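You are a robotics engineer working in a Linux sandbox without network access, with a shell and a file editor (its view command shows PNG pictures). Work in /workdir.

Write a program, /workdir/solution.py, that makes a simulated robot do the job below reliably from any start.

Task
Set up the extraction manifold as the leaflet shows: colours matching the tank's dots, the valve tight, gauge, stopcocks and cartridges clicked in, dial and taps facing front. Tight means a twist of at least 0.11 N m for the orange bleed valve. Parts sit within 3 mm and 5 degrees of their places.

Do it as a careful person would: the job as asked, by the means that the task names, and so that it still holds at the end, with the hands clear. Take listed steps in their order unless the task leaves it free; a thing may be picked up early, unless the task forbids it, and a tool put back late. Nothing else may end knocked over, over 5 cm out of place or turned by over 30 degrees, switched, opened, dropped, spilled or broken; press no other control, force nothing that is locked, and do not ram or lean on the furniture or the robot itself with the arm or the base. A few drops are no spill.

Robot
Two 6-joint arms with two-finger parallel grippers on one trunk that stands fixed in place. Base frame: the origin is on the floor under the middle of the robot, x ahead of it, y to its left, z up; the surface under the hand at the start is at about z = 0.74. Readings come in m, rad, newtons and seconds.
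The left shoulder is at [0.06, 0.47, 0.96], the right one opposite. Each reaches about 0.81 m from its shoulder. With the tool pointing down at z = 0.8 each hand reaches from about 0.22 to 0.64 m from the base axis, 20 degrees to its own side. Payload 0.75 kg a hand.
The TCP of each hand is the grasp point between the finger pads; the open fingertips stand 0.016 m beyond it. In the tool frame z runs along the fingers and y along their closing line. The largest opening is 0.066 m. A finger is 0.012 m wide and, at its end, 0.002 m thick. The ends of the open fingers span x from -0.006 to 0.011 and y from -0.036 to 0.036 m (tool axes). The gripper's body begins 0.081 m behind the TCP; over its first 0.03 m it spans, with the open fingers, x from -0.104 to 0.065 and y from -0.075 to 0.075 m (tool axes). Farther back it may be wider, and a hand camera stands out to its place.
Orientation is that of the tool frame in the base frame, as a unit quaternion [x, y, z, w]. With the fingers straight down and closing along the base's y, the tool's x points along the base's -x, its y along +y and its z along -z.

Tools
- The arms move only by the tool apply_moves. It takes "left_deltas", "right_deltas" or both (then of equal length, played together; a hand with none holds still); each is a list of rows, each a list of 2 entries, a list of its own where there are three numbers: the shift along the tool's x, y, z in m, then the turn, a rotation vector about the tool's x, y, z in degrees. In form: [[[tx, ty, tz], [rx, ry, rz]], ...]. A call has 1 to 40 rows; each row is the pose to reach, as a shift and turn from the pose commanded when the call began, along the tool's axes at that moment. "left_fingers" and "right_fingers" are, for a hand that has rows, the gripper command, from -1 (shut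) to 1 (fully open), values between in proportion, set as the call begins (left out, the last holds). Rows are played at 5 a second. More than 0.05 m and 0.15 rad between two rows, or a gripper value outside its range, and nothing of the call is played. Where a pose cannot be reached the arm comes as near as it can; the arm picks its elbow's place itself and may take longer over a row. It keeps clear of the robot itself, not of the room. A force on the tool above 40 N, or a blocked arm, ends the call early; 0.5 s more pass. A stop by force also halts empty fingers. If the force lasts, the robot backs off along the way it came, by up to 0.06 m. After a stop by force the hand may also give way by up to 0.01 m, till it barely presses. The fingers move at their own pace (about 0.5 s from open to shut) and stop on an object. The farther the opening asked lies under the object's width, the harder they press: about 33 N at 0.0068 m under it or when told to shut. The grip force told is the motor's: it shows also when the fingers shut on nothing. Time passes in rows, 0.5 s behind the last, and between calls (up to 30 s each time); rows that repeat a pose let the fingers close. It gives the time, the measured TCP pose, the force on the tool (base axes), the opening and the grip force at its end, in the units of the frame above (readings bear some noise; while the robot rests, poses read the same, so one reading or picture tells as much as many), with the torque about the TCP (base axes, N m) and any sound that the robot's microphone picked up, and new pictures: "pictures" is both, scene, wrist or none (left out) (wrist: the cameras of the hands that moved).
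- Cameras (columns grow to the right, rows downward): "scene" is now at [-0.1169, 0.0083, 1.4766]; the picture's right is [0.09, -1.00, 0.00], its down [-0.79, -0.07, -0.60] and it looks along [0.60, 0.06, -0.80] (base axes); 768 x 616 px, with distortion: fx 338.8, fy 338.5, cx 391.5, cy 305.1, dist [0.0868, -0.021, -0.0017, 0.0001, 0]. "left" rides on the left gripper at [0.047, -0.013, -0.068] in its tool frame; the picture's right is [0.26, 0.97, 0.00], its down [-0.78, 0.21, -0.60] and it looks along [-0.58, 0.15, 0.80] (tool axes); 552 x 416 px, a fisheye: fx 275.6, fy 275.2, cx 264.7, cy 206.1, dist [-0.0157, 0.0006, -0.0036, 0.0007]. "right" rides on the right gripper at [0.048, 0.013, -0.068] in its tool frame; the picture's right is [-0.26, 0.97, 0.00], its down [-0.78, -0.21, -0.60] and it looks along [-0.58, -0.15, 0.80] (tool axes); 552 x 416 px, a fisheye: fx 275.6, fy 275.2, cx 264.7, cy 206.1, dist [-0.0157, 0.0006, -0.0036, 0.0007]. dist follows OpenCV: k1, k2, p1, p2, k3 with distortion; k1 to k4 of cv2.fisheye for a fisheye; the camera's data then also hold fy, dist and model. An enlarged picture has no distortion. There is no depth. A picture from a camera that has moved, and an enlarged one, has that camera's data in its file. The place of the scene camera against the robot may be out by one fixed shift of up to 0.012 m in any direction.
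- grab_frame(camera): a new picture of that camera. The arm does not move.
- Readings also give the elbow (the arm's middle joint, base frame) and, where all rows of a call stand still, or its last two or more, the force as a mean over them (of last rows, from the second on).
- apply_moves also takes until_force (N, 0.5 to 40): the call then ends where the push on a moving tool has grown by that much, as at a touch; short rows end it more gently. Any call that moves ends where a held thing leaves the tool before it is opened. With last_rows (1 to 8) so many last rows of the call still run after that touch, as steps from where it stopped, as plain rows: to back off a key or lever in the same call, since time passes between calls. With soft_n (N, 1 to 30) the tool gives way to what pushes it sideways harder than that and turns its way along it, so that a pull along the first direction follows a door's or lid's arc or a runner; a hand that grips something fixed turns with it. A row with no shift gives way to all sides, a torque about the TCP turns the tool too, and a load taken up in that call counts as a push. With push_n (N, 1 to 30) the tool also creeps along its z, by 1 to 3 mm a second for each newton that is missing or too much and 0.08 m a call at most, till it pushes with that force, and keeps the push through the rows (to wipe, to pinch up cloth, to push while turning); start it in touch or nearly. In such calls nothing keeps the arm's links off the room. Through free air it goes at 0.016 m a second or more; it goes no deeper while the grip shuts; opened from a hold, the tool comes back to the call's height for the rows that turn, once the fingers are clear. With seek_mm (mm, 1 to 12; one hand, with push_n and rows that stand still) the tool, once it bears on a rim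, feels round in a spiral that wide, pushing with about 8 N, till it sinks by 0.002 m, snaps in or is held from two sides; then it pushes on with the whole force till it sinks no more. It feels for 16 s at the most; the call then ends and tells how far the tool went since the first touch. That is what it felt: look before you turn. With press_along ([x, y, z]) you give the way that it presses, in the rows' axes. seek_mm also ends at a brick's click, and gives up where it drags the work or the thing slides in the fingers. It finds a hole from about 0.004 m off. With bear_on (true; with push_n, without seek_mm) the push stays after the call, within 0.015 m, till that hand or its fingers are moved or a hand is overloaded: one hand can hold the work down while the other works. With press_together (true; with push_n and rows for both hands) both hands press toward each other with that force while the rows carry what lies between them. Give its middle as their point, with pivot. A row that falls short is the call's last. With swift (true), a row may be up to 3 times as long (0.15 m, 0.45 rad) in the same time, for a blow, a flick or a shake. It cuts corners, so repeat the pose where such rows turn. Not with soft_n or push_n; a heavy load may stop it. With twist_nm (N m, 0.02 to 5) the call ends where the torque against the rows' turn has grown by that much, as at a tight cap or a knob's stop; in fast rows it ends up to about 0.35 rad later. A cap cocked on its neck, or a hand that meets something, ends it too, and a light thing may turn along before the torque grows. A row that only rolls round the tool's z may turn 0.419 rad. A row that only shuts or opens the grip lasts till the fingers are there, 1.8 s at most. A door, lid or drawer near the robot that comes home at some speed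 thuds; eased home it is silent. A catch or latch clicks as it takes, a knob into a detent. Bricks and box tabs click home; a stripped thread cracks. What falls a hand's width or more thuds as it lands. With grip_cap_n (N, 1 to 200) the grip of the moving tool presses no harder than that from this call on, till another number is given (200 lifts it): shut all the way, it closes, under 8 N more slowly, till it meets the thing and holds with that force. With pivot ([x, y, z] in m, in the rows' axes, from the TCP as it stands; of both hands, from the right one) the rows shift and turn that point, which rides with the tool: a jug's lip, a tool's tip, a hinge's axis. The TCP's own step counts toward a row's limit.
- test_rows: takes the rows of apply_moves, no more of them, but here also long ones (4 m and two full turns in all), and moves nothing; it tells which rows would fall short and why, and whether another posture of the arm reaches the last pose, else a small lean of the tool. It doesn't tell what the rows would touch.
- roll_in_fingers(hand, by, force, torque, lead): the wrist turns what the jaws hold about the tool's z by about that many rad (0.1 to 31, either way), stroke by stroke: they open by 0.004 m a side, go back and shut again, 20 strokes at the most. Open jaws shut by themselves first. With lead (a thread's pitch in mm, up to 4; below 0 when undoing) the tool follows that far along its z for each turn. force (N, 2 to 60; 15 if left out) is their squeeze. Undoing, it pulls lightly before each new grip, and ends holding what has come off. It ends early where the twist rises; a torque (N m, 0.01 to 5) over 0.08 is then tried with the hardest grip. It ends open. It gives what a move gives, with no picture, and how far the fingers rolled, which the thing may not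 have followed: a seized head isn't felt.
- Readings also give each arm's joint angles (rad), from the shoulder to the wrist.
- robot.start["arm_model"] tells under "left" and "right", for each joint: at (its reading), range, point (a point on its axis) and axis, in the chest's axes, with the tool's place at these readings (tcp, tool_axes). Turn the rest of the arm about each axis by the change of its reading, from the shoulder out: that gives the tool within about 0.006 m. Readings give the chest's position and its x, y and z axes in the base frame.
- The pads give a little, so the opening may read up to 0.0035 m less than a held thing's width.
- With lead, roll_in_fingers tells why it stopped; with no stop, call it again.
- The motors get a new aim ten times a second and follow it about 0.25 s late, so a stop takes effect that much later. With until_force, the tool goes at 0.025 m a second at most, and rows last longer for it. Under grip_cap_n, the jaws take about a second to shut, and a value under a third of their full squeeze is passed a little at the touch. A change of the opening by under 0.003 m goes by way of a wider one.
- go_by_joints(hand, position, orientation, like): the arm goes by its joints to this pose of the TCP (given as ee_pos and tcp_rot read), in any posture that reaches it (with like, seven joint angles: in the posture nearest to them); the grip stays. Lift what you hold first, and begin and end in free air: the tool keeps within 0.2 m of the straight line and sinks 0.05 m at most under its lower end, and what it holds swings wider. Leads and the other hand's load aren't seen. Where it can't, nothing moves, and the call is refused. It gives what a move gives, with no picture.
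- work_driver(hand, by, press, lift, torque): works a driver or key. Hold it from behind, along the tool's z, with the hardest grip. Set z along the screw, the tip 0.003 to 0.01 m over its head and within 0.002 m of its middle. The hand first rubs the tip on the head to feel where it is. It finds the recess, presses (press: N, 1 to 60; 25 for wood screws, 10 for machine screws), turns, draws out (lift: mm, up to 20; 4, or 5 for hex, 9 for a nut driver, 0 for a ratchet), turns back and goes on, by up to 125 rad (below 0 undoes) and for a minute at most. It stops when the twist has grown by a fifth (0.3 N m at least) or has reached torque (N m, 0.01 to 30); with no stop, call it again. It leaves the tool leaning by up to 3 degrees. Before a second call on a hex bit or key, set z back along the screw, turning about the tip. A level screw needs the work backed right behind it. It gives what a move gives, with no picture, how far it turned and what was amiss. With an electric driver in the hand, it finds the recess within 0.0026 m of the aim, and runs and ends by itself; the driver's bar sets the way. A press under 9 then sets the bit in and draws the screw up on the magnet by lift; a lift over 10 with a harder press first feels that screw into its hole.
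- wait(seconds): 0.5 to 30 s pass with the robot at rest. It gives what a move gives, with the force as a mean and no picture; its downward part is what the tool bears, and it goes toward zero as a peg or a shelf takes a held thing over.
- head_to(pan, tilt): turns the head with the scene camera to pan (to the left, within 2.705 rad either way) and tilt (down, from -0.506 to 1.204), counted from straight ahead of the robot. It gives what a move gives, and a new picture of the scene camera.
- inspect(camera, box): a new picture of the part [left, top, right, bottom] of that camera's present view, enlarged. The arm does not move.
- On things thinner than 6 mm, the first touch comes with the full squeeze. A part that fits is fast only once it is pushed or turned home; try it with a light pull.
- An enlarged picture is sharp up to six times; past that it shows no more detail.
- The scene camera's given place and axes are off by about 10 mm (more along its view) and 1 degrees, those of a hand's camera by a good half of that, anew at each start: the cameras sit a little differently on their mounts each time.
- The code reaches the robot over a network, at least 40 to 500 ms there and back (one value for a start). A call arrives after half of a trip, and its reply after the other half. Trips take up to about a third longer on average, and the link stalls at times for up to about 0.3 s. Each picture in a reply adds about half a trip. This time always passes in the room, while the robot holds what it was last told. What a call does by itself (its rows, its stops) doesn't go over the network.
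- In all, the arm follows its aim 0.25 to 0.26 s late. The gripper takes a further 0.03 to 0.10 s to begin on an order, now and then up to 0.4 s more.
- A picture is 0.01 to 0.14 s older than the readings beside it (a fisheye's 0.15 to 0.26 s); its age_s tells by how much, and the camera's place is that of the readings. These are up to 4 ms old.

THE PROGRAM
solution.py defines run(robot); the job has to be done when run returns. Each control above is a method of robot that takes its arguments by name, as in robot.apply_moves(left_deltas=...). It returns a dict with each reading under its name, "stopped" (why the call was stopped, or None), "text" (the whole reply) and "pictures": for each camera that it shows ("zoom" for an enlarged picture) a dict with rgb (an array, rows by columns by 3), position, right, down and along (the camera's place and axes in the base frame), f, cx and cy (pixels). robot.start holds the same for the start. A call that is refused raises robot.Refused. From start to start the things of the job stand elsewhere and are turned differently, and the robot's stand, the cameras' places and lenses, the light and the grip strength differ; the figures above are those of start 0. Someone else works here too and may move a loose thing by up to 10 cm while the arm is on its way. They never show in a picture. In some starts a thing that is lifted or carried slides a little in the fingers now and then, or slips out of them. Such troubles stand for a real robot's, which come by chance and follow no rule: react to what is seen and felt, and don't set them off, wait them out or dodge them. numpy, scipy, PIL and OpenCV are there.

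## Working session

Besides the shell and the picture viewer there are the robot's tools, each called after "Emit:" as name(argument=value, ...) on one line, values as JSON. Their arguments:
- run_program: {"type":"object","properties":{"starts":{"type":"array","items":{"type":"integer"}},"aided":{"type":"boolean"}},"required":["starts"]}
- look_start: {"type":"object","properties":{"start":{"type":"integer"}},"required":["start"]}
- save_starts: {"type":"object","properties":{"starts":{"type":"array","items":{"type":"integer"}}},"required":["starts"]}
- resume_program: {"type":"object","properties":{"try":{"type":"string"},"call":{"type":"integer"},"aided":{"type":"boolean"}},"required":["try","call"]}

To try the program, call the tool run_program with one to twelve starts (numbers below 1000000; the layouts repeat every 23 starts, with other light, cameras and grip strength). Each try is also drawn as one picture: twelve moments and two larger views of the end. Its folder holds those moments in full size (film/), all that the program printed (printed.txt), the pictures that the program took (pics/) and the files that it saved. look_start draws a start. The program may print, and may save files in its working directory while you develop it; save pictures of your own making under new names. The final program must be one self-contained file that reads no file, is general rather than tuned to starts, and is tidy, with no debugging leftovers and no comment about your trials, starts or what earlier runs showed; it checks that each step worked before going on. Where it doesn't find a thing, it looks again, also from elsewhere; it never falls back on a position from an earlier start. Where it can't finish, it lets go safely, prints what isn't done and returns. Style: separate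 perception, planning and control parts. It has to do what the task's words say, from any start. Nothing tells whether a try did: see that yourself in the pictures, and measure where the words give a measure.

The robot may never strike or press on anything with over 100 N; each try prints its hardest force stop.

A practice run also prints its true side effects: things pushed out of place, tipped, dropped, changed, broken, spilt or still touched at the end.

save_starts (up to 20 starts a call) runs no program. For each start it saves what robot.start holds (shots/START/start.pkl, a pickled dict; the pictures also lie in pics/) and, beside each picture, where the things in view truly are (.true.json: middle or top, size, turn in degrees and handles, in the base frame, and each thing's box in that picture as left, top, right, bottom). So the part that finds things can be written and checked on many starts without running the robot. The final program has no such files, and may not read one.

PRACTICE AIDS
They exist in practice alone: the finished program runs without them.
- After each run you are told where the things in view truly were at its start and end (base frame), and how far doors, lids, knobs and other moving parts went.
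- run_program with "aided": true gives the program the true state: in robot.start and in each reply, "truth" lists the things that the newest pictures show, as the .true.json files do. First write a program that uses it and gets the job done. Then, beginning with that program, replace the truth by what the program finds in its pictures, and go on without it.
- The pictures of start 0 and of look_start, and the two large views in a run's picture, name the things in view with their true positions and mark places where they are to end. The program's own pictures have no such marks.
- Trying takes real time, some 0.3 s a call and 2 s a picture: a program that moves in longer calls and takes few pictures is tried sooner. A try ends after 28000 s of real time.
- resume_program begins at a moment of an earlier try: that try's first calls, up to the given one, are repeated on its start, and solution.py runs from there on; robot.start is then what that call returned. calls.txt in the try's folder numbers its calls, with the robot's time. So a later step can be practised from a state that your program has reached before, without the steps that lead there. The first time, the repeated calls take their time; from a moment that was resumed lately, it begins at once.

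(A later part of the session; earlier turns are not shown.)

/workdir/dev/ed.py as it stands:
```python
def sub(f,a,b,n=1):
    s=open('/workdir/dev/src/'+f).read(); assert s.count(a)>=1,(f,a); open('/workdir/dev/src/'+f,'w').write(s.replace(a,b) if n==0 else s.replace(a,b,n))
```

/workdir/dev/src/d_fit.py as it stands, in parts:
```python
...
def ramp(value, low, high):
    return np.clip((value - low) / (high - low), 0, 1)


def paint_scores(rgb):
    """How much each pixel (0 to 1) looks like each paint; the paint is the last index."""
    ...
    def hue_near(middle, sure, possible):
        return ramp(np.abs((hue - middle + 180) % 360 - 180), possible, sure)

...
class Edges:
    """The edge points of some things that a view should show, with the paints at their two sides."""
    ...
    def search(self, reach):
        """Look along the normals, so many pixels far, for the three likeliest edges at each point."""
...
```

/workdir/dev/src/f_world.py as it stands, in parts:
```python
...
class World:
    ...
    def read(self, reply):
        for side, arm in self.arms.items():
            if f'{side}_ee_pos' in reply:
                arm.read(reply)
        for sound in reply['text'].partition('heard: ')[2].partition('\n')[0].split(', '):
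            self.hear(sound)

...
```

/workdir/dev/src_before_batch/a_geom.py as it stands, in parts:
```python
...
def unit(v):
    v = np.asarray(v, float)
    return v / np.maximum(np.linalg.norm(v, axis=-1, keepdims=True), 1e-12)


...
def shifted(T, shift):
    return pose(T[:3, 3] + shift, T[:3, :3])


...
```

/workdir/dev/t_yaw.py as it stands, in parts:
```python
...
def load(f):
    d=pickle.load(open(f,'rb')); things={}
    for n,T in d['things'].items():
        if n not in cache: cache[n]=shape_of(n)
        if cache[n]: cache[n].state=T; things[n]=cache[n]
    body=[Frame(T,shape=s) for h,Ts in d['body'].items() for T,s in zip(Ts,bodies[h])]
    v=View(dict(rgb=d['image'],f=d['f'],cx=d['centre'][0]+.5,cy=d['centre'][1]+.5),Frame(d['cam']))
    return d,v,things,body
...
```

```bash
cd /workdir; cat dev/src/d_fit.py
```

```text
# ======================================================================================
# Perception: fitting shapes to pictures
# ======================================================================================


def ramp(value, low, high):
    return np.clip((value - low) / (high - low), 0, 1)


def paint_scores(rgb):
    """How much each pixel (0 to 1) looks like each paint; the paint is the last index."""
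    hsv = cv2.cvtColor(np.ascontiguousarray(rgb, np.float32), cv2.COLOR_RGB2HSV)
    hue, sat, val = hsv[..., 0], hsv[..., 1], hsv[..., 2]

    def hue_near(middle, sure, possible):
        return ramp(np.abs((hue - middle + 180) % 360 - 180), possible, sure)

    lit = ramp(val, 0.10, 0.18)
    out = np.empty(hue.shape + PAINTS.shape, np.float32)
    out[..., UNKNOWN] = out[..., HOLE] = out[..., GLASS] = 1
    out[..., RED] = hue_near(356, 11, 19) * ramp(sat, 0.3, 0.5) * lit
    out[..., ORANGE] = hue_near(21, 8, 15) * ramp(sat, 0.35, 0.55) * lit
    out[..., LIT_ORANGE] = hue_near(21, 10, 17) * ramp(sat, 0.15, 0.3) * lit
    out[..., YELLOW] = hue_near(46, 9, 16) * ramp(sat, 0.3, 0.5) * lit
    out[..., BRASS] = hue_near(42, 13, 22) * ramp(sat, 0.3, 0.5) * ramp(val, 0.06, 0.14)
    out[..., GREEN] = hue_near(135, 20, 33) * ramp(sat, 0.25, 0.45) * lit
    out[..., BLUE] = hue_near(225, 10, 17) * ramp(sat, 0.25, 0.55) * lit
    out[..., WHITE] = ramp(sat, 0.32, 0.2) * ramp(val, 0.35, 0.6)
    out[..., BLACK] = out[..., ROBOT] = ramp(val, 0.42, 0.24) * ramp(sat * val, 0.14, 0.07)
    out[..., GREY] = ramp(sat, 0.32, 0.2) * ramp(val, 0.68, 0.55) * ramp(val, 0.08, 0.16)
    out[..., MINT] = np.maximum(hue_near(140, 40, 65) * ramp(sat, 0.4, 0.28), ramp(sat, 0.2, 0.1)) * ramp(val, 0.35, 0.5)
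    out[..., TABLE] = hue_near(209, 14, 25) * ramp(sat, 0.12, 0.22) * ramp(sat, 0.68, 0.55)
    return out


def spread(shift, turn):
    """A pose's covariance from the deviations of its shift (mm) and its turn (degrees), each one number or three."""
    return np.diag(np.r_[np.broadcast_to(shift, 3) * MM, np.broadcast_to(turn, 3) * DEG] ** 2)


class Frame:
    """A pose that rides on a parent. A thing is a frame with a shape."""

    def __init__(self, local=None, parent=None, shape=None):
        self.state = np.eye(4) if local is None else local.copy()
        self.parent, self.shape = parent, shape

    @property
    def local(self):
        return self.state

    @property
    def world(self):
        return self.local if self.parent is None else self.parent.world @ self.local

    def line(self):
        """This frame and all that it rides on."""
        return [self] + (self.parent.line() if self.parent else [])

    def rides_on(self, other):
        return other in self.line()

    def nudge(self, step):
        self.state = nudged(self.state, step)

    def gain(self):
        """The frame's shift and turn, in its own axes, for each number of a nudge."""
        return np.eye(6)


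class Joints(Frame):
    """The tool's pose by an arm's joint readings. What is unsure here are the readings' offsets."""

    def __init__(self, chain, parent):
        super().__init__(parent=parent)
        self.chain, self.state, self.angles, self._known = chain, np.zeros(6), np.zeros(6), (None, None)

    @property
    def local(self):
        q = self.angles + self.state
        if not np.array_equal(q, self._known[0]):
            self._known = q, self.chain.forward(q)
        return self._known[1]

    def nudge(self, step):
        self.state = self.state + step

    def gain(self):
        return np.kron(np.eye(2), self.local[:3, :3].T) @ self.chain.jacobian(self.angles + self.state)


class Belief:
    """How unsure the frames are, all together: one covariance with six rows for each."""

    def __init__(self):
        self.frames, self.cov = [], np.zeros((0, 0))

    def rows(self, frames):
        return np.array([6 * self.frames.index(f) + k for f in frames for k in range(6)], int)

    def doubt(self, frame, cov, keep=1.0):
        """Keep this share of what is known of the frame's error, and add a new one."""
        if frame not in self.frames:
            self.frames.append(frame)
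            self.cov = np.pad(self.cov, (0, 6))
        rows = self.rows([frame])
        self.cov[rows] *= keep
        self.cov[:, rows] *= keep
        self.cov[np.ix_(rows, rows)] += cov

    def _sway(self, carrier, place):
        """How a place that rides on the carrier moves, in its own axes, with each of the unsure numbers."""
        out = np.zeros((6, len(self.cov)))
        for frame in carrier.line() if carrier else []:
            if frame in self.frames:
                out[:, self.rows([frame])] = carry(frame.world, place) @ frame.gain()
        return out

    def between(self, frame, other, place):
        """The covariance of a place on the frame as seen from the other frame."""
        sway = self._sway(frame, place) - self._sway(other, place)
        return sway @ self.cov @ sway.T

    def attach(self, frame, parent):
        """Let the frame ride on another parent from now on, without moving it."""
        place = frame.world
        change = np.eye(len(self.cov))
        change[self.rows([frame])] = self._sway(frame, place) - self._sway(parent, place)
        self.cov = change @ self.cov @ change.T
        frame.state, frame.parent = (inv(parent.world) @ place if parent else place), parent

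    def learn(self, frames, step, cov):
        """These frames were nudged by the step and are now as sure as cov says; let the others follow."""
        rows = self.rows(frames)
        before = self.cov[np.ix_(rows, rows)]
        gain = np.linalg.solve(before, self.cov[rows]).T
        for frame, follow in zip(self.frames, (gain @ step).reshape(-1, 6)):
            if frame not in frames:
                frame.nudge(follow)
        self.cov = self.cov - gain @ (before - cov) @ gain.T
        self.cov = (self.cov + self.cov.T) / 2

    def observe(self, frame, other, place, wanted, noise):
        """Learn that a place on the frame lies as wanted, seen from the other frame, within the noise."""
        sway = self._sway(frame, place) - self._sway(other, place)
        gain = self.cov @ sway.T @ np.linalg.inv(sway @ self.cov @ sway.T + noise)
        for each, step in zip(self.frames, (gain @ step_between(place, wanted)).reshape(-1, 6)):
            each.nudge(step)
        self.cov = self.cov - gain @ sway @ self.cov
        self.cov = (self.cov + self.cov.T) / 2


class View:
    """An enlarged picture (these have no distortion) and the frame of the camera that took it."""

    TABLE_COLOUR = np.array([0.44, 0.53, 0.62])

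    def __init__(self, picture, camera, balance=1.0):
        self.image = (picture['rgb'] * (balance / 255)).astype(np.float32)
        self.f, self.centre = picture['f'], np.array([picture['cx'], picture['cy']]) - 0.5
        self.size = np.array(self.image.shape[1::-1])
        self.camera = camera
        self._blurred, self._scores = {}, {}

    def crop(self, points, margin):
        """Keep only what lies within the margin round the points."""
        pixels = self.project(points)
        pad = 20 + self.f * margin / np.linalg.norm(points - self.camera.world[:3, 3], axis=1).min()
        low = np.clip(pixels.min(0) - pad, 0, self.size - 16).astype(int)
        high = np.clip(pixels.max(0) + pad, low + 16, self.size).astype(int)
        self.image, self.centre, self.size = self.image[low[1]:high[1], low[0]:high[0]].copy(), self.centre - low, high - low
        return self

    def project(self, points):
        p = apply(inv(self.camera.world), points)
        return self.centre + self.f * p[..., :2] / np.maximum(p[..., 2:], 1e-6)

    def rays(self, pixels):
        p = (np.asarray(pixels, float) - self.centre) / self.f
        return unit(np.concatenate([p, np.ones(p.shape[:-1] + (1,))], -1)) @ self.camera.world[:3, :3].T

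    def at_height(self, pixels, z):
        eye, rays = self.camera.world[:3, 3], self.rays(pixels)
        return eye + rays * (z - eye[2]) / rays[..., 2:]

    def holds(self, pixels, margin=0):
        return ((pixels >= margin) & (pixels <= self.size - 1 - margin)).all(-1)

    def colours(self, pixels, blur):
        blur = round(blur * 2) / 2
        if blur not in self._blurred:
            self._blurred[blur] = cv2.GaussianBlur(self.image, (0, 0), max(blur, 0.6))
        if pixels is None:
            return self._blurred[blur]
        return cv2.remap(self._blurred[blur], pixels.astype(np.float32), None, cv2.INTER_LINEAR,
                         borderMode=cv2.BORDER_REPLICATE)

    def balance(self, things):
        """The gain for each channel that gives the table its known colour."""
        pixels = np.mgrid[:self.size[0]:8, :self.size[1]:8].reshape(2, -1).T
        x, y, _ = self.at_height(pixels, TABLE_TOP).T
        pixels = pixels[(self.cast(things, pixels)[1] == TABLE) & (x > 0.3) & (x < 0.8) & (np.abs(y) < 0.5)]
        rgb = self.image[pixels[:, 1], pixels[:, 0]]
        if len(rgb) < 200:
            return np.ones(3)
        blueness = rgb[:, 2] - rgb[:, 0]
        return np.clip(self.TABLE_COLOUR / np.median(rgb[blueness >= np.median(blueness)], axis=0), 0.6, 1.6)

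    def paints_within(self, radius):
        """Coarse maps of where each paint is near, followed by maps of where something else is near."""
        cell = max(1, round(radius / 2))
        fine = max(1, min(cell, 2))
        if fine not in self._scores:
            self._scores[fine] = paint_scores(cv2.resize(self.colours(None, 0.6), None, fx=1 / fine, fy=1 / fine,
                                                         interpolation=cv2.INTER_AREA))
        scores = np.dstack([self._scores[fine], 1 - self._scores[fine]])
        scores = cv2.dilate(scores, np.ones((math.ceil(cell / fine),) * 2, np.uint8))
        scores = cv2.resize(scores, None, fx=fine / cell, fy=fine / cell, interpolation=cv2.INTER_NEAREST_EXACT)
        scores = cv2.GaussianBlur(cv2.dilate(scores, np.ones((3, 3), np.uint8)), (3, 3), 0)
        return cell, np.pad(scores, ((1, 1), (1, 1), (0, 0)), constant_values=0.2)

    def cast(self, things, pixels):
        """Distance, paint and index of the thing that each pixel should show."""
        eye, rays = self.camera.world[:3, 3], self.rays(pixels)
        depth, paint, owner = np.full(len(rays), np.inf), np.full(len(rays), UNKNOWN), np.full(len(rays), -1)
        for k, thing in enumerate(things):
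            T = inv(thing.world)
            own_eye, own_rays = apply(T, eye), rays @ T[:3, :3].T
            way = thing.shape.middle - own_eye
            near = np.flatnonzero(way @ way - np.maximum(own_rays @ way, 0) ** 2 < thing.shape.reach ** 2)
            if len(near):
                t, p = thing.shape.cast(own_eye, own_rays[near])
                front = t < depth[near]
                near = near[front]
                depth[near], paint[near], owner[near] = t[front], p[front], k
        return depth, paint, owner


class Edges:
    """The edge points of some things that a view should show, with the paints at their two sides."""

    def __init__(self, view, targets, things, spacing=9):
        self.view, self.targets = view, targets
        C = view.camera.world
        eye = C[:3, 3]
        found = []
        for k, thing in enumerate(targets):
            T = thing.world
            own, along = thing.shape.outline(apply(inv(T), eye), spacing / view.f)
            found.append(np.column_stack([own, apply(T, own), along @ T[:3, :3].T, np.full(len(own), k)]))
        found = np.vstack(found)
        index = np.flatnonzero(((found[:, 3:6] - eye) @ C[:3, 2] > 0.02) & view.holds(view.project(found[:, 3:6]), 4))
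        own, points, along, owner = np.hsplit(found[index], [3, 6, 9])
        pixels = view.project(points)
        normals = unit(view.project(points + along * 1e-5) - pixels)[:, ::-1] * [1, -1]
        distance = np.linalg.norm(points - eye, axis=1)
        gap = np.clip(0.35 * MM * view.f / distance, 1.5, 4)[:, None]
        depth, paint, _ = view.cast(things, np.vstack([pixels, pixels + gap * normals, pixels - gap * normals]))
        depth, paint = depth.reshape(3, -1), paint.reshape(3, -1)
        clear = (depth[0] > distance - 0.4 * MM) & (depth[1:].min(0) > distance - 2 * MM - 6 * gap[:, 0] * distance / view.f)
        keep = clear & (paint[1] != paint[2]) & ~np.isin(paint[1:], VAGUE).all(0)
        self.index, self.own, self.owner = index[keep], own[keep], owner[keep, 0].astype(int)
        self.points, self.pixels, self.normals = points[keep], pixels[keep], normals[keep]
        self.paints, self.scale = paint[1:, keep], view.f / distance[keep]

    def __len__(self):
        return len(self.points)

    def search(self, reach):
        """Look along the normals, so many pixels far, for the three likeliest edges at each point."""
        step = max(0.7, reach / 14)
        side = max(2, round(2.1 / step))
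        n = math.ceil(reach / step) + side
        line = self.pixels[:, None] + self.normals[:, None] * (np.arange(-n, n + 1) * step)[None, :, None]
        across = self.normals[:, None, ::-1] * [1.5, -1.5]
        rgb = sum(self.view.colours(line + s * across, 0.6 * step) for s in (-1, 0, 1)) / 3
        change = np.linalg.norm(rgb[:, 2:] - rgb[:, :-2], axis=2)
        level = rgb[:, 1:-1].max(2)
        self.shaded = (self.paints == ROBOT).any(0) & (level.max(1) < 0.25)
        scores, rows = paint_scores(rgb), np.arange(len(self))
        first, second = scores[rows, :, self.paints[0]], scores[rows, :, self.paints[1]]
        vague = np.isin(self.paints, VAGUE)[..., None]
        first, second = np.where(vague[0], 1 - 0.8 * second, first), np.where(vague[1], 1 - 0.8 * first, second)
        before, here, after = (change[:, side - 1 + k:change.shape[1] - side + 1 + k] for k in (-1, 0, 1))
        worth = (ramp(here / (0.15 + level[:, side - 1:level.shape[1] - side + 1]), 0.02, 0.2)
                 * (0.03 + first[:, 2 * side:]) * (0.15 + second[:, :-2 * side])
                 * (here > before) * (here >= after) * self.view.holds(line[:, side:-side], 2))
        worth = worth * np.sqrt(here / (here.max(1, keepdims=True) + 1e-6))
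        best = np.argsort(-worth, axis=1)[:, :3]
        before, here, after, self.worth = (np.take_along_axis(v, best, 1) for v in (before, here, after, worth))
        fine = np.clip(0.5 * (before - after) / np.minimum(before - 2 * here + after, -1e-9), -0.5, 0.5)
        self.offsets = (best - (n - side) + fine) * step

    def likeness(self, places, radius):
        """For each set of places of the points: how many find their two paints within the radius."""
        cell, maps = self.view.paints_within(radius)
        vague = np.isin(self.paints, VAGUE)
        wanted = np.where(vague, self.paints[::-1] + len(PAINTS), self.paints)
        found = 1
        for side, sign in enumerate((1, -1)):
            at = ((places + sign * 0.8 * radius * self.normals + 0.5) / cell + 1).astype(np.int32)
            found = found * maps[np.clip(at[..., 1], 0, maps.shape[0] - 1), np.clip(at[..., 0], 0, maps.shape[1] - 1), wanted[side]]
        return found.sum(-1)

    def slopes(self, frames, way=None):
        """How far each point moves along its normal (or another way in the picture) for a step of each frame."""
        C = self.view.camera.world
        p = apply(inv(C), self.points)
        way = self.normals if way is None else np.broadcast_to(way, self.normals.shape)
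        pull = np.column_stack([way, -(way * p[:, :2]).sum(1) / p[:, 2]])
        pull = (pull * self.view.f / p[:, 2:]) @ C[:3, :3].T
        columns = []
        for frame in frames:
            T = frame.world
            sign = np.array([t.rides_on(frame) for t in self.targets], float)[self.owner] - self.view.camera.rides_on(frame)
            own = pull @ T[:3, :3]
            columns.append(sign[:, None] * np.hstack([own, np.cross(apply(inv(T), self.points), own)]) @ frame.gain())
        return np.hstack(columns)


class Fit:
    """Moves the unsure frames until the shapes' edges lie on the edges in the pictures. Ends with keep or undo.

    A sighting is a view and the things to trace in it; any of the things given besides may hide them.
    """

    ALIKE = 5.0

    def __init__(self, belief, sightings, things):
        self.belief, self.sightings, self.things = belief, sightings, things
        carriers = {f for view, targets in sightings for end in [view.camera] + targets for f in end.line()}
        self.frames = [f for f in belief.frames if f in carriers]
        self.before = self.after = [f.state for f in self.frames]
        rows = belief.rows(self.frames)
        self.cov = belief.cov[np.ix_(rows, rows)]
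        self.prior = self.info = np.linalg.inv(self.cov)
        self.step, self.edges = np.zeros(len(rows)), []

    def _trace(self, spacing):
        return [e for e in (Edges(view, targets, self.things, spacing) for view, targets in self.sightings) if len(e) > 3]

    def _nudge(self, step):
        self.step = self.step + step
        for frame, own in zip(self.frames, step.reshape(-1, 6)):
            frame.nudge(own)
        self.after = [f.state for f in self.frames]

    def hunt(self, tries=1000):
        """A rough search through all that the belief allows, for when the edges may be far off."""
        edges = self._trace(14)
        if not edges:
            return self
        root = np.linalg.cholesky(self.cov)
        slopes = [np.stack([e.slopes(self.frames, way) for way in np.eye(2)], 1) @ root for e in edges]
        flat = np.concatenate(slopes).reshape(-1, len(root))
        sizes, ways = np.linalg.eigh(flat.T @ flat / len(flat))
        ways = ways[:, sizes > min(0.25, 0.5 * sizes[-1])]
        slopes = [s @ ways for s in slopes]
        ranges = [math.sqrt(np.median((s ** 2).sum((1, 2)))) for s in slopes]
        rng, best, width = np.random.default_rng(0), np.zeros((1, ways.shape[1])), 1.0
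        while width * max(ranges) > 5:
            draws = best[rng.integers(len(best), size=tries)] + width * rng.normal(size=(tries, best.shape[1]))
            draws = np.vstack([best, draws])
            score = -0.0015 * len(flat) * (draws ** 2).sum(1)
            for e, s, r in zip(edges, slopes, ranges):
                places = e.pixels + (draws @ s.reshape(-1, best.shape[1]).T).reshape(len(draws), -1, 2)
                score = score + e.likeness(places, max(3.0, 0.3 * width * r))
            best = draws[np.argsort(-score)[:12]]
            width, tries = width * 0.55, 400
        self._nudge(root @ ways @ best[0])
        return self

    def run(self, reaches=(14, 9, 5, 4)):
        """One round for each reach: how many pixels an edge may lie from where it is expected."""
        for reach in reaches:
            self.edges = self._trace(9)
            if self.edges:
                self._round(reach)
        return self

    def _round(self, reach):
        for e in self.edges:
            e.search(reach)
        J = np.vstack([e.slopes(self.frames) for e in self.edges])
        offsets, worth, scale = (np.concatenate([getattr(e, n) for e in self.edges]) for n in ('offsets', 'worth', 'scale'))
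        noise = np.hypot(max(0.45, reach / 20), 0.1 * MM * scale)
        step = np.zeros(len(self.step))
        for share in (0.6, 0.4, 0.25, 0.15, 0.1, 0.05, 0, 0):
            width = np.hypot(share * reach, 1.5 * noise)
            near = worth * np.exp(-0.5 * ((offsets - (J @ step)[:, None]) / width[:, None]) ** 2)
            total = near.sum(1)
            weight = total / (total + 0.12) / (self.ALIKE * (noise ** 2 + (0.2 * share * reach) ** 2))
            aim = (near * offsets).sum(1) / (total + 1e-12)
            self.info = self.prior + J.T @ (J * weight[:, None])
            step = np.linalg.solve(self.info, J.T @ (weight * aim) - self.prior @ self.step)
        self._nudge(step)
        for e, t in zip(self.edges, np.split(total, np.cumsum([len(e) for e in self.edges])[:-1])):
            e.matched = t > 0.12

    def support(self, thing):
        """The share of the thing's edge points that were found, and their number. Those in the hand's shade may lack."""
        found = [e.matched[(e.owner == e.targets.index(thing)) & (e.matched | ~e.shaded)] for e in self.edges if thing in e.targets]
        found = np.concatenate(found) if found else np.zeros(0)
        return float(found.sum() / max(len(found), 1)), len(found)

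    def surprise(self):
        """By how many deviations the frames had to move."""
        return math.sqrt(self.step @ self.prior @ self.step)

    def keep(self):
        for frame, state in zip(self.frames, self.after):
            frame.state = state
        self.belief.learn(self.frames, self.step, np.linalg.inv(self.info))

    def undo(self):
        for frame, state in zip(self.frames, self.before):
            frame.state = state
```

```bash
cd /workdir; cat dev/src/c_things.py; cat dev/t_paint.py; cat dev/ed.py; cat dev/lg
```

```text
# The things of the job. Each stands on the origin of its frame, with its front toward -x.

TABLE_TOP = 0.74
BOARD = 10 * MM
SEATS = {RED: 82, YELLOW: 41, GREEN: -41, BLUE: -82}
PORT_Y, PORT_TOP = 158, 52.2
TANK_FLOOR, RIM = 14, 112
RACK_FLOOR, RACK_TOP = 3, 40
LID_SKIRT, LID_PLATE, LID_PORT = 6.5, 16.5, 23.7
STOPCOCK_TOP = 30.8
TUBE_ROW, CARTRIDGE_ROW, FITTING_ROW, STOPCOCK_ROW = 89.5, 29.8, -29.8, -89.5
COLUMNS = (81, 27, -27, -81)


def tank_shape():
    s = Shape()
    s.box((-55.6, 55.6), (-181.7, 181.7), (0, 7.1), WHITE, TOP_EDGES)
    s.box((-44, 44), (-109, 109), (7, TANK_FLOOR), UNKNOWN, NO_EDGES)
    for k in (-1, 1):
        s.box((-18.7, 18.7), (k * 115, k * 178.6), (7, 39.6), WHITE, TOP_EDGES)
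        s.post(0, k * PORT_Y, (39.6, PORT_TOP), 8.3, BRASS, 4.6)
        s.box((k * 44.1, k * 49.8), (-114.8, 114.8), (RIM - 0.1, RIM), MINT, TOP_EDGES)
        s.box((-49.8, 49.8), (k * 109.2, k * 114.8), (RIM - 0.1, RIM), MINT, TOP_EDGES)
        s.box((k * 44, k * 50), (-115, 115), (7, RIM), GLASS)
        s.box((-50, 50), (k * 109, k * 115), (7, RIM), GLASS)
    s.rod((18, -PORT_Y, 22), (42, -PORT_Y, 22), 4, BRASS, traced=NO_EDGES)
    for colour, y in SEATS.items():
        s.rod((-50.3, y, 96), (-50.5, y, 96), 8.99, colour, traced=TOP_EDGES)
    return s.done()


def tray_shape():
    s = Shape()
    s.box((-122.9, 115.8), (-114.7, 114.7), (-6.7, 0), GREY)
    for y in COLUMNS:
        s.post(TUBE_ROW, y, (0, 27.6), 13, GREY, 8.7, TOP_EDGES)
        s.post(CARTRIDGE_ROW, y, (0, 27.5), 13, GREY, 8.6, NO_EDGES)
        s.post(STOPCOCK_ROW, y, (0, 7), 7, GREY, 3.4, NO_EDGES)
    for y in (-54, 54):
        s.post(FITTING_ROW, y, (0, 11), 8.5, GREY, 4.6, NO_EDGES)
    return s.done()


def mat_shape():
    s = Shape()
    s.box((-120, 120), (-125, 125), (-6.7, 0), GREY)
    return s.done()


def slab_shape(x, y, z, paint):
    s = Shape()
    s.box(x, y, z, paint, NO_EDGES)
    return s.done()


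def rack_shape(_):
    s = Shape()
    s.box((-41, 41), (-105.9, 105.9), (0, RACK_FLOOR), WHITE, TOP_EDGES)
    s.box((-22, 22), (-106, 106), (RACK_TOP - 3, RACK_TOP), WHITE, TOP_EDGES)
    for k in (-1, 1):
        s.box((-20, 20), (k * 100, k * 103), (RACK_FLOOR, RACK_TOP - 3), UNKNOWN, NO_EDGES)
    for y in SEATS.values():
        s.post(0, y, (RACK_TOP, RACK_TOP + 0.05), 8.8, HOLE, traced=TOP_EDGES)
        s.post(0, y, (RACK_FLOOR, 11), 11.5, UNKNOWN, traced=NO_EDGES)
    s.post(0, 0, (RACK_FLOOR, RACK_TOP - 3), 4, UNKNOWN, traced=NO_EDGES)
    s.post(0, 0, (RACK_TOP, 87.5), 7.8, BLACK)
    return s.done()


def lid_shape(_):
    s = Shape()
    s.box((-43, 43), (-108, 108), (0, LID_SKIRT), UNKNOWN, NO_EDGES)
    s.box((-52, 52), (-117.5, 117.5), (LID_SKIRT, LID_PLATE), WHITE, TOP_EDGES)
    for colour, y in SEATS.items():
        s.post(0, y, (LID_PLATE, LID_PLATE + 0.2), 13.45, colour, traced=TOP_EDGES)
        s.post(0, y, (LID_PLATE, LID_PORT), 6.1, WHITE, 3.1)
    s.post(0, 0, (LID_PLATE, 25.8), 7.8, BLACK)
    s.post(0, 0, (25.8, 43.9), 10.8, BLACK)
    return s.done()


def tube_shape(colour):
    s = Shape()
    s.post(0, 0, (0, 75), 7.95, GLASS)
    s.post(0, 0, (52.5, 71.3), 8.02, colour, 8)
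    return s.done()


def stopcock_shape(colour):
    s = Shape()
    s.post(0, 0, (0, 6.8), 2.5, colour)
    s.post(0, 0, (6.8, STOPCOCK_TOP), 5.9, colour, 3.3)
    s.rod((-8.2, 0, 14.8), (6.7, 0, 14.8), 3.8, WHITE)
    s.box((-14.9, -8.2), (-1.3, 1.3), (9.0, 20.6), WHITE)
    return s.done()


def cartridge_shape(colour):
    s = Shape()
    s.post(0, 0, (0, 9), 2.5, WHITE)
    s.post(0, 0, (9, 46.5), 7.7, WHITE)
    s.post(0, 0, (46.5, 70.8), 7.7, UNKNOWN, traced=NO_EDGES)
    s.post(0, 0, (46.5, 66.2), 7.8, colour)
    s.post(0, 0, (70.8, 72), 10.45, colour, 6.5)
    return s.done()


def gauge_shape(_):
    s = Shape()
    s.post(0, 0, (0, 11), 4, BRASS)
    s.post(0, 0, (11, 19), 6.5, BRASS)
    s.rod((9, 0, 39.5), (-10.5, 0, 39.5), 20.75, BLACK)
    s.rod((-10.5, 0, 39.5), (-10.55, 0, 39.5), 18.5, WHITE, traced=TOP_EDGES)
    return s.done()


def valve_shape(_):
    s = Shape()
    s.post(0, 0, (0, 4.7), 4, GLASS)
    s.post(0, 0, (4.7, 11), 3.9, BRASS)
    s.post(0, 0, (11, 17.7), 6.5, BRASS)
    s.post(0, 0, (17.7, 28), 12.85, ORANGE)
    s.post(0, 0, (28, 30.4), 11.5, ORANGE, traced=NO_EDGES)
    s.post(0, 0, (30.4, 30.45), 11.5, LIT_ORANGE, traced=TOP_EDGES)
    return s.done()


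# The hand, in the tool's frame. A finger's frame lies at its side of the opening.

FINGERTIP = np.array([3.5, 0, 16]) * MM
WIDEST = 66 * MM
PAD_GIVE = 1.2 * MM


def finger_shape(side):
    sections = [(16, (-1.5, 8.5), (-0.1, 1.4)), (-25, (-17, 16.4), (4.2, 19.8)), (-40, (-23.5, 21), (5.7, 25.5)),
                (-48, (-28, 30), (6.5, 28)), (-72, (-28, 30), (7, 28))]
    s = Shape()
    for k, (front, back) in enumerate(zip(sections, sections[1:])):
        s.block([(xs[i], side * ys[j], z) for i in (0, 1) for j in (0, 1) for z, xs, ys in (back, front)],
                ROBOT, NO_EDGES if k else ALL_EDGES)
    return s.done()


def palm_shape(side):
    s = Shape()
    s.box((-24, 26), (-77, 77), (-99, -72), ROBOT, NO_EDGES)
    s.box((-40, 18), (-45, 45), (-135, -85), ROBOT, NO_EDGES)
    s.box((-114, -40), (-23, 23), (-136, -95), ROBOT, NO_EDGES)
    s.box((26, 66), (side * 1, -side * 27), (-92, -68), GLASS)
    s.rod((0, 0, -135), (0, 0, -225), 40, ROBOT, traced=NO_EDGES)
    return s.done()


def limb_shape(length):
    s = Shape()
    s.post(0, 0, (-30, length), 45, ROBOT, traced=NO_EDGES)
    return s.done()


class Kind:
    """A kind of loose part: how it can be held, how it can lie, and how it goes to its seat.

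    A hold is a height, the width there, the headings that it allows (None: any) and a cost. A rest is a tilt and a
    spin, in degrees. The part enters its seat by its depth, and is clear of all around the seat at its rise. Where the
    hand has no room to take it all the way down, it may slide down by itself by one of its drops.
    """

    HEADINGS = np.arange(0, 360, 15)
    DEPTH, SHALLOW = 5 * MM, 3 * MM

    def __init__(self, name, shape, paint, holds, rests, yaws, depth, rise, drops=(0,)):
        self.name, self.shape, self.paint, self.yaws = name, shape, paint, np.array(yaws) * DEG
        self.round = len(yaws) == len(self.HEADINGS)
        self.rests = [rot_y(tilt * DEG) @ rot_z(spin * DEG) for tilt, spin in rests]
        self.depth, self.rise, self.drops = depth * MM, rise * MM, np.array(drops) * MM
        self.bulky = len(rests) == 1
        self.clicks = name in ('gauge', 'stopcock', 'cartridge')
        self.mistakes = np.array({'gauge': [180], 'stopcock': range(30, 331, 15)}.get(name, [])) * DEG
        self.wobble = {'gauge': 3, 'stopcock': 7, 'cartridge': 14}.get(name, 0)
        self.elbow = {'lid': (1.25, 0.95), 'rack': (1.1, 0.7)}.get(name, (0.95, 0.45))
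        self.lean_to_see = (32 if name == 'valve' else 14) * DEG
        leans = np.r_[-20:21:10, 25:56:5] if self.bulky else np.r_[-130:-59:15, -50:51:10, 60:136:15]
        skin, finger = shape(RED).skin(1.5 * MM if not self.bulky else 6 * MM), finger_shape(1)
        found = []
        for height, width, headings, cost in holds:
            for lean in leans * DEG:
                fits = None
                for heading in np.array(self.HEADINGS if headings is None else headings) * DEG:
                    R = leaning(heading, lean)
                    grasp = pose(EZ * height * MM - R @ (FINGERTIP - EZ * (self.DEPTH if abs(lean) < 1 else self.SHALLOW)), R)
                    if fits is None or not self.round:
                        fits = self.fits(apply(inv(grasp), skin), width * MM, finger)
                    if fits:
                        found.append((grasp, width * MM, cost))
        self.grasps, self.widths, self.costs = (np.array(column) for column in zip(*found))

    @staticmethod
    def fits(points, width, finger):
        """Whether the fingers can shut to the width on a part's points, and pass by those that jut out."""
        points[:, 1] = np.abs(points[:, 1]) - width / 2
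        jutting = points[points[:, 1] > 3.2 * MM]
        passed = np.vstack([jutting - EY * way * MM for way in range(0, 8, 2)])
        return all(not len(some) or finger.distance(some).min() > room
                   for some, room in ((points[points[:, 1] > 0], -0.3 * MM), (passed, 1.2 * MM)))


def make_kinds():
    any_yaw, astride, upright = Kind.HEADINGS, (0, 15, 165, 180, 195, 345), (0, 0)
    kinds = [
        Kind('valve', valve_shape, ORANGE, [(24, 25.6, None, 0)], [upright, (63, 0), (90, 0), (180, 0)], any_yaw, 11, 25),
        Kind('gauge', gauge_shape, BLACK, [(39, 42, (0, 180), 0), (44, 20.7, (90, 270), 0.3)],
             [upright, (90, 0), (90, 180), (63, 90), (63, 270)], [0], 11, 25),
        Kind('rack', rack_shape, WHITE, [(76, 15.4, None, 0), (81, 15.4, None, 0.3)], [upright], [0, 180],
             RIM - TANK_FLOOR, 110, (0, 4)),
        Kind('tube', tube_shape, None, [(68, 16, None, 0), (55, 16, None, 0.3), (38, 16, None, 0.6)],
             [upright, (90, 0)], any_yaw, RACK_TOP - RACK_FLOOR, 105, (0, 7, 14, 21, 27)),
        Kind('lid', lid_shape, WHITE, [(36, 21.6, None, 0)], [upright], [0], LID_SKIRT, 25),
        Kind('stopcock', stopcock_shape, None,
             [(25, 12, None, 0), (27.5, 12, None, 0.4), (29, 12, None, 1), (20, 12, astride, 0.3), (16, 12, astride, 0.3)],
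             [upright, (90, 108), (90, 252), (90, 54), (90, 306), (90, 0)], [0], 6.4, 22),
        Kind('cartridge', cartridge_shape, None,
             [(42, 15.4, None, 0), (58, 15.7, None, 0.2), (26, 15.4, None, 0.1), (18, 15.4, None, 0.5), (12, 15.4, None, 1)],
             [upright, (88, 0), (180, 0)], any_yaw, 7, 22)]
    return {kind.name: kind for kind in kinds}
import sys; sys.path.insert(0,'/workdir/dev')
from t_yaw import *
rows=[]
for k,f in enumerate(sorted(glob.glob('/workdir/runs/%s/view*.pkl'%sys.argv[1]))):
    d=pickle.load(open(f,'rb')); n=d['targets'][0]
    if not n or (d['scene'] and k%3): continue
    lg=open(os.path.dirname(f)+'/log.txt').read(); i=int(f[-7:-4])
    d,v,things,body=load(f); tg=[things[t] for t in d['targets'] if t in things]
    if not tg: continue
    e=Edges(v,tg,list(things.values())+body)
    if len(e)<30: continue
    e.search(4); ok=(e.worth*np.exp(-.5*(e.offsets/1.5)**2)).sum(1)>.12
    if ok.mean()<.25: continue
    for s,p in zip((1,-1),e.paints):
        rgb=v.colours((e.pixels+s*2.5*e.normals)[:,None],0.6)[:,0]; hsv=cv2.cvtColor(rgb[None].astype(np.float32),cv2.COLOR_RGB2HSV)[0]
        rows.append(np.column_stack([np.full(len(p),d['scene']),p,hsv,paint_scores(rgb[None])[0][np.arange(len(p)),p],ok]))
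np.save('/tmp/paint%s.npy'%sys.argv[2],np.vstack(rows))
def sub(f,a,b,n=1):
    s=open('/workdir/dev/src/'+f).read(); assert s.count(a)>=1,(f,a); open('/workdir/dev/src/'+f,'w').write(s.replace(a,b) if n==0 else s.replace(a,b,n))
#!/bin/bash
# compact log: lg RUN [from-line]
for d in /workdir/runs/$1*; do echo "== $d"; tail -n +${2:-1} $d/log.txt | sed -e 's/\[ */[/g; s/  */ /g; s/apply_moves//; s/the commanded pose is now the measured one//; s/the [a-z]* tool went since the first touch/went/; s/stopped in row [0-9]* ([a-z]* hand): it sank and bears again, or is held from two sides/sank/' | grep -v '^ File\|^ *[~^]*$' | cut -c1-200; done
```

```bash
cd /workdir; cat dev/src/e1_arm.py | sed -n 1,72p; for d in runs/0{39,40,41,42}_*; do grep -h "^PLAN\|  lower" $d/log.txt 2>/dev/null | awk '/^PLAN/{n=$4" "$5" "$6" "$7; fin=($0~/final/)?"F":"S"; if($0~/SOCKET/)fin="K"; k="?"; if($0~/lid/)k="lid"; if($0~/rack/)k="rack"; if($0~/tube/)k="tube"; if($0~/valve/)k="valve"; if($0~/stopcock/)k="sc"; if($0~/cartridge/)k="ca"; if($0~/gauge/)k="ga"} /lower/{print k,fin,$2}'; done | sort | awk '{a[$1" "$2]=a[$1" "$2]" "$3} END{for(k in a)print k,a[k]}'; ls runs | tail -22 | tr '\n' ' '; sed -n 1,30p dev/t_yaw.py
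```

```text
# ======================================================================================
# Perception: what is where
# ======================================================================================

SIDES = {'left': 1, 'right': -1}


def camera_pose(picture):
    axes = np.column_stack([picture['right'], picture['down'], picture['along']])
    return pose(picture['position'], Rotation.from_matrix(axes).as_matrix())


def tool_pose(reply, side):
    return pose(reply[f'{side}_ee_pos'], Rotation.from_quat(reply[f'{side}_tcp_rot']).as_matrix())


class Arm:
    """Where an arm truly is: its readings, their offsets, and a slack that changes as it moves."""

    SLACK = spread(0.8, 0.22)
    JITTER = spread(0.1, 0.04)

    def __init__(self, side, start, belief):
        self.side, self.belief = side, belief
        self.chain = Chain(start['arm_model'][side], np.array(start['chest position']))
        self.base = Frame()
        self.joints = Joints(self.chain, self.base)
        self.tool = Frame(parent=self.joints, shape=palm_shape(SIDES[side]))
        self.camera = Frame(inv(tool_pose(start, side)) @ camera_pose(start['pictures'][side]), self.tool)
        self.fingers = [Frame(parent=self.tool, shape=finger_shape(k)) for k in (-1, 1)]
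        self.limbs = [Frame(parent=self.base, shape=limb_shape(300)) for _ in range(2)]
        self.body = self.fingers + [self.tool] + self.limbs
        belief.doubt(self.base, spread(3, 0.1))
        belief.doubt(self.joints, np.diag(np.array([1.0, 1.0, 1.3, 2.2, 2.2, 2.2]) * DEG) ** 2)
        belief.doubt(self.tool, self.SLACK)
        belief.doubt(self.camera, spread((3.5, 3.5, 6), 0.6))
        self.width = WIDEST
        self.read(start)

    @property
    def angles(self):
        return self.joints.angles

    def read(self, reply):
        q = np.array(reply[f'{self.side}_joint angles'])[Chain.USED]
        reading = tool_pose(reply, self.side)
        for _ in range(2):
            T = self.chain.forward(q)
            weights = np.r_[[1 / (0.1 * MM)] * 3, [1 / (0.04 * DEG)] * 3]
            miss = np.r_[reading[:3, 3] - T[:3, 3], rotvec(reading[:3, :3] @ T[:3, :3].T)] * weights
            J = self.chain.jacobian(q) * weights[:, None]
            q = q + np.linalg.solve(J.T @ J + np.eye(6) / (0.1 * DEG) ** 2, J.T @ miss)
        travel = norm((q - self.angles) * [1, 1, 1, 0.5, 0.7, 0.3])
        if travel > 3e-4:
            keep = math.exp(-travel / 0.8)
            self.tool.state = nudged(np.eye(4), keep * step_between(np.eye(4), self.tool.state))
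            self.belief.doubt(self.tool, (1 - keep ** 2) * self.SLACK + self.JITTER, keep)
        self.joints.angles, self.width = q, reply[f'{self.side}_gripper_width']
        for k, finger in zip((-1, 1), self.fingers):
            finger.state = pose((0, k * self.width / 2, 0))
        points = self.chain.links(q + self.joints.state)[0]
        for limb, a, b in zip(self.limbs, points[1:], points[2:]):
            limb.state = pose(a, frame_along(b - a))

    def angles_for(self, T):
        """The joint readings at which the tool truly has this pose (or each of a stack of poses)."""
        return self.chain.inverse(inv(self.base.world) @ T @ inv(self.tool.local)) - self.joints.state

    def pose_at(self, q):
        return self.base.world @ self.chain.forward(q + self.joints.state) @ self.tool.local
sc S  -1.6 0.1 0.2 0.6 0.7 1.3
sc K  -1.4 1.1 2.8 3.7
lid S  -2.8
lid F  -0.1 -0.1 -0.4 -0.5 -0.6 0.4 0.8 3.8 8.9
032_start3 032_start5 032_start6 033_start0 033_start11 033_start2 033_start4 033_start5 033_start8 034_start11 035_start0 036_start0 037_start0 038_start10 038_start3 039_start3 039_start6 040_start3 040_start6 041_start3 042_start4 042_start8 exec(open('/workdir/dev/lib.py').read())
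kinds=make_kinds()
def shape_of(name):
    ws=name.split(); col={v:k for k,v in COLOURS.items()}.get(ws[0])
    if ws[-1] in kinds: return Part(kinds[ws[-1]],col)
    s={'tank':tank_shape,'tray':tray_shape,'mat':mat_shape,'table':lambda:slab_shape((-550,550),(-900,900),(-40,0),TABLE)}.get(name)
    return Thing(name,s()) if s else None
cache={}
def load(f):
    d=pickle.load(open(f,'rb')); things={}
    for n,T in d['things'].items():
        if n not in cache: cache[n]=shape_of(n)
        if cache[n]: cache[n].state=T; things[n]=cache[n]
    body=[Frame(T,shape=s) for h,Ts in d['body'].items() for T,s in zip(Ts,bodies[h])]
    v=View(dict(rgb=d['image'],f=d['f'],cx=d['centre'][0]+.5,cy=d['centre'][1]+.5),Frame(d['cam']))
    return d,v,things,body
bodies={h:[finger_shape(-1),finger_shape(1),palm_shape(s),limb_shape(300),limb_shape(300)] for h,s in SIDES.items()}
if __name__=='__main__':
  out=[]
  for f in sorted(glob.glob('/workdir/runs/%s/view*.pkl'%sys.argv[1])):
    d=pickle.load(open(f,'rb')); n=d['targets'][0]
    if not n or n.split()[-1] not in ('gauge','stopcock'): continue
    d,v,things,body=load(f); p=things.get(n)
    if p is None: continue
    t=[t for t in d['truth'] or [] if t['name'].split()[-1]==n.split()[-1] and (n=='gauge' or t['name'].split()[0]==n.split()[0])]
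    if not t: continue
    t=t[0]; t0=time.process_time()
    cell=max(p.shape.reach/25*v.f/norm(p.middle()-d['cam'][:3,3]),1.5)
    ch=Chart(v,[x for x in things.values() if x is not p]+body,cell)
    r=np.array([ch.rate(p,p.world@pose(rotation=rot_z(y*DEG)))[:2] for y in Kind.HEADINGS])
```

```bash
cd /workdir; cp -r dev/src dev/src_042; cat > /tmp/e.py <<'EOF'
from ed import sub
# paints
sub('d_fit.py','''def paint_scores(rgb):
    """How much each pixel (0 to 1) looks like each paint; the paint is the last index."""
    hsv = cv2.cvtColor(np.ascontiguousarray(rgb, np.float32), cv2.COLOR_RGB2HSV)
    hue, sat, val = hsv[..., 0], hsv[..., 1], hsv[..., 2]
''','''def paint_scores(rgb, slack=1.0):
    """How much each pixel (0 to 1) looks like each paint, which is the last index. With slack, paler and darker ones do too."""
    hsv = cv2.cvtColor(np.ascontiguousarray(rgb, np.float32), cv2.COLOR_RGB2HSV)
    hue, sat, val = hsv[..., 0], hsv[..., 1], hsv[..., 2]
    vivid, bright = sat * slack, val * slack
''')
s=open('/workdir/dev/src/d_fit.py').read()
a=s.index("    lit = ramp(val, 0.10, 0.18)"); b=s.index("    return out\n\n\ndef spread")
s=s[:a]+'''    lit = ramp(bright, 0.10, 0.18)
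    out = np.empty(hue.shape + PAINTS.shape, np.float32)
    out[..., UNKNOWN] = out[..., HOLE] = out[..., GLASS] = 1
    out[..., RED] = hue_near(356, 11, 19) * ramp(vivid, 0.3, 0.5) * lit
    out[..., ORANGE] = hue_near(21, 8, 15) * ramp(vivid, 0.35, 0.55) * lit
    out[..., LIT_ORANGE] = hue_near(21, 10, 17) * ramp(vivid, 0.15, 0.3) * lit
    out[..., YELLOW] = hue_near(46, 9, 16) * ramp(vivid, 0.3, 0.5) * lit
    out[..., BRASS] = hue_near(42, 13, 22) * ramp(vivid, 0.3, 0.5) * ramp(bright, 0.06, 0.14)
    out[..., GREEN] = hue_near(135, 20, 33) * ramp(vivid, 0.25, 0.45) * lit
    out[..., BLUE] = hue_near(225, 10, 17) * ramp(sat, 0.25, 0.55) * lit
    out[..., WHITE] = ramp(sat, 0.32, 0.2) * ramp(bright, 0.35, 0.6)
    out[..., BLACK] = out[..., ROBOT] = ramp(val, 0.42, 0.24) * ramp(sat * val, 0.14, 0.07)
    out[..., GREY] = ramp(sat, 0.32, 0.2) * ramp(val, 0.68, 0.55) * ramp(bright, 0.08, 0.16)
    out[..., MINT] = np.maximum(hue_near(140, 40, 65) * ramp(sat, 0.4, 0.28), ramp(sat, 0.2, 0.1)) * ramp(bright * slack, 0.35, 0.5)
    out[..., TABLE] = hue_near(209, 14, 25) * ramp(vivid, 0.12, 0.22) * ramp(sat, 0.68, 0.55)
'''+s[b:]
open('/workdir/dev/src/d_fit.py','w').write(s)
sub('d_fit.py','''        scores, rows = paint_scores(rgb), np.arange(len(self))
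        first, second = scores[rows, :, self.paints[0]], scores[rows, :, self.paints[1]]
        vague = np.isin(self.paints, VAGUE)[..., None]
        first, second = np.where(vague[0], 1 - 0.8 * second, first), np.where(vague[1], 1 - 0.8 * first, second)
''','''        strict, mild, rows = paint_scores(rgb), paint_scores(rgb, self.SLACK), np.arange(len(self))
        first, second = (np.where(np.isin(own, VAGUE)[:, None], 1 - 0.8 * strict[rows, :, other], mild[rows, :, own])
                         for own, other in (self.paints, self.paints[::-1]))
''')
sub('d_fit.py','''with the paints at their two sides."""

''','''with the paints at their two sides."""

    SLACK = 1.4

''')
EOF
PYTHONPATH=dev python /tmp/e.py
cat > dev/t_sup.py <<'EOF'
import sys; sys.path.insert(0,'/workdir/dev')
from t_yaw import *
import collections
R=collections.defaultdict(list); rng=np.random.default_rng(0)
def sup(v,t,all_):
    e=Edges(v,[t],all_)
    if len(e)<15: return None
    out=[]
    for sl in (1,1.4,1.8):
        Edges.SLACK=sl; e.search(4); w=1.5*np.hypot(.45,.1*MM*e.scale)[:,None]; ok=(e.worth*np.exp(-.5*(e.offsets/w)**2)).sum(1)>.12
        m=ok[ok|~e.shaded]; out.append(m.mean() if len(m) else 0)
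    return out
for k,f in enumerate(sorted(glob.glob('/workdir/runs/%s/view*.pkl'%sys.argv[1]))):
    if k%3: continue
    d=pickle.load(open(f,'rb')); n=d['targets'][0]
    if not n: continue
    d,v,things,body=load(f); t=things.get(n)
    if t is None: continue
    al=list(things.values())+body; a=sup(v,t,al)
    if a is None or a[0]<.2: continue
    T=t.state; t.state=shifted(T,unit(np.r_[rng.normal(size=2),0])*4*MM); b=sup(v,t,al); t.state=T
    if b: R[(n.split()[-1],d['scene'])].append(a+b)
for k,r in sorted(R.items()):
    r=np.array(r); print(k,len(r),'right p10',np.percentile(r[:,:3],10,axis=0).round(2),'med',np.median(r[:,:3],axis=0).round(2),'wrong med',np.median(r[:,3:],axis=0).round(2),'p90',np.percentile(r[:,3:],90,axis=0).round(2))
EOF
time OPENBLAS_NUM_THREADS=1 python dev/t_sup.py '04[12]*'
```

```text
('cartridge', False) 8 right p10 [0.71 0.76 0.79] med [0.8  0.87 0.88] wrong med [0.1  0.16 0.19] p90 [0.28 0.33 0.35]
('cartridge', True) 25 right p10 [0.75 0.78 0.78] med [0.96 0.96 0.96] wrong med [0.15 0.17 0.19] p90 [0.29 0.31 0.32]
('gauge', True) 14 right p10 [0.72 0.83 0.83] med [0.77 0.88 0.88] wrong med [0.15 0.15 0.15] p90 [0.18 0.2  0.21]
('lid', False) 8 right p10 [0.69 0.75 0.78] med [0.78 0.88 0.89] wrong med [0.14 0.19 0.19] p90 [0.28 0.32 0.35]
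('lid', True) 5 right p10 [0.8  0.89 0.93] med [0.84 0.94 0.96] wrong med [0.06 0.09 0.11] p90 [0.24 0.25 0.26]
('mat', True) 16 right p10 [0.98 0.98 0.98] med [1. 1. 1.] wrong med [0.12 0.13 0.15] p90 [0.48 0.5  0.51]
('rack', True) 16 right p10 [0.98 0.98 0.98] med [1. 1. 1.] wrong med [0.17 0.19 0.19] p90 [0.35 0.36 0.37]
('stopcock', False) 36 right p10 [0.44 0.54 0.56] med [0.6  0.73 0.75] wrong med [0.06 0.08 0.09] p90 [0.14 0.17 0.2 ]
('stopcock', True) 14 right p10 [0.7  0.79 0.83] med [0.84 0.85 0.88] wrong med [0.07 0.07 0.09] p90 [0.26 0.27 0.29]
('tank', False) 3 right p10 [0.76 0.82 0.83] med [0.86 0.9  0.9 ] wrong med [0.17 0.19 0.2 ] p90 [0.25 0.28 0.29]
('tank', True) 16 right p10 [0.9 0.9 0.9] med [0.91 0.91 0.91] wrong med [0.18 0.3  0.3 ] p90 [0.32 0.36 0.36]
('tray', True) 14 right p10 [0.88 0.88 0.88] med [0.89 0.89 0.89] wrong med [0.23 0.25 0.25] p90 [0.33 0.35 0.36]
('tube', True) 70 right p10 [1. 1. 1.] med [1. 1. 1.] wrong med [0.1  0.14 0.15] p90 [0.21 0.21 0.21]
('valve', True) 20 right p10 [0.97 0.97 0.97] med [0.97 0.97 0.97] wrong med [0.15 0.15 0.16] p90 [0.19 0.19 0.19]
real	0m23.437s
user	0m21.344s
sys	0m1.861s
```

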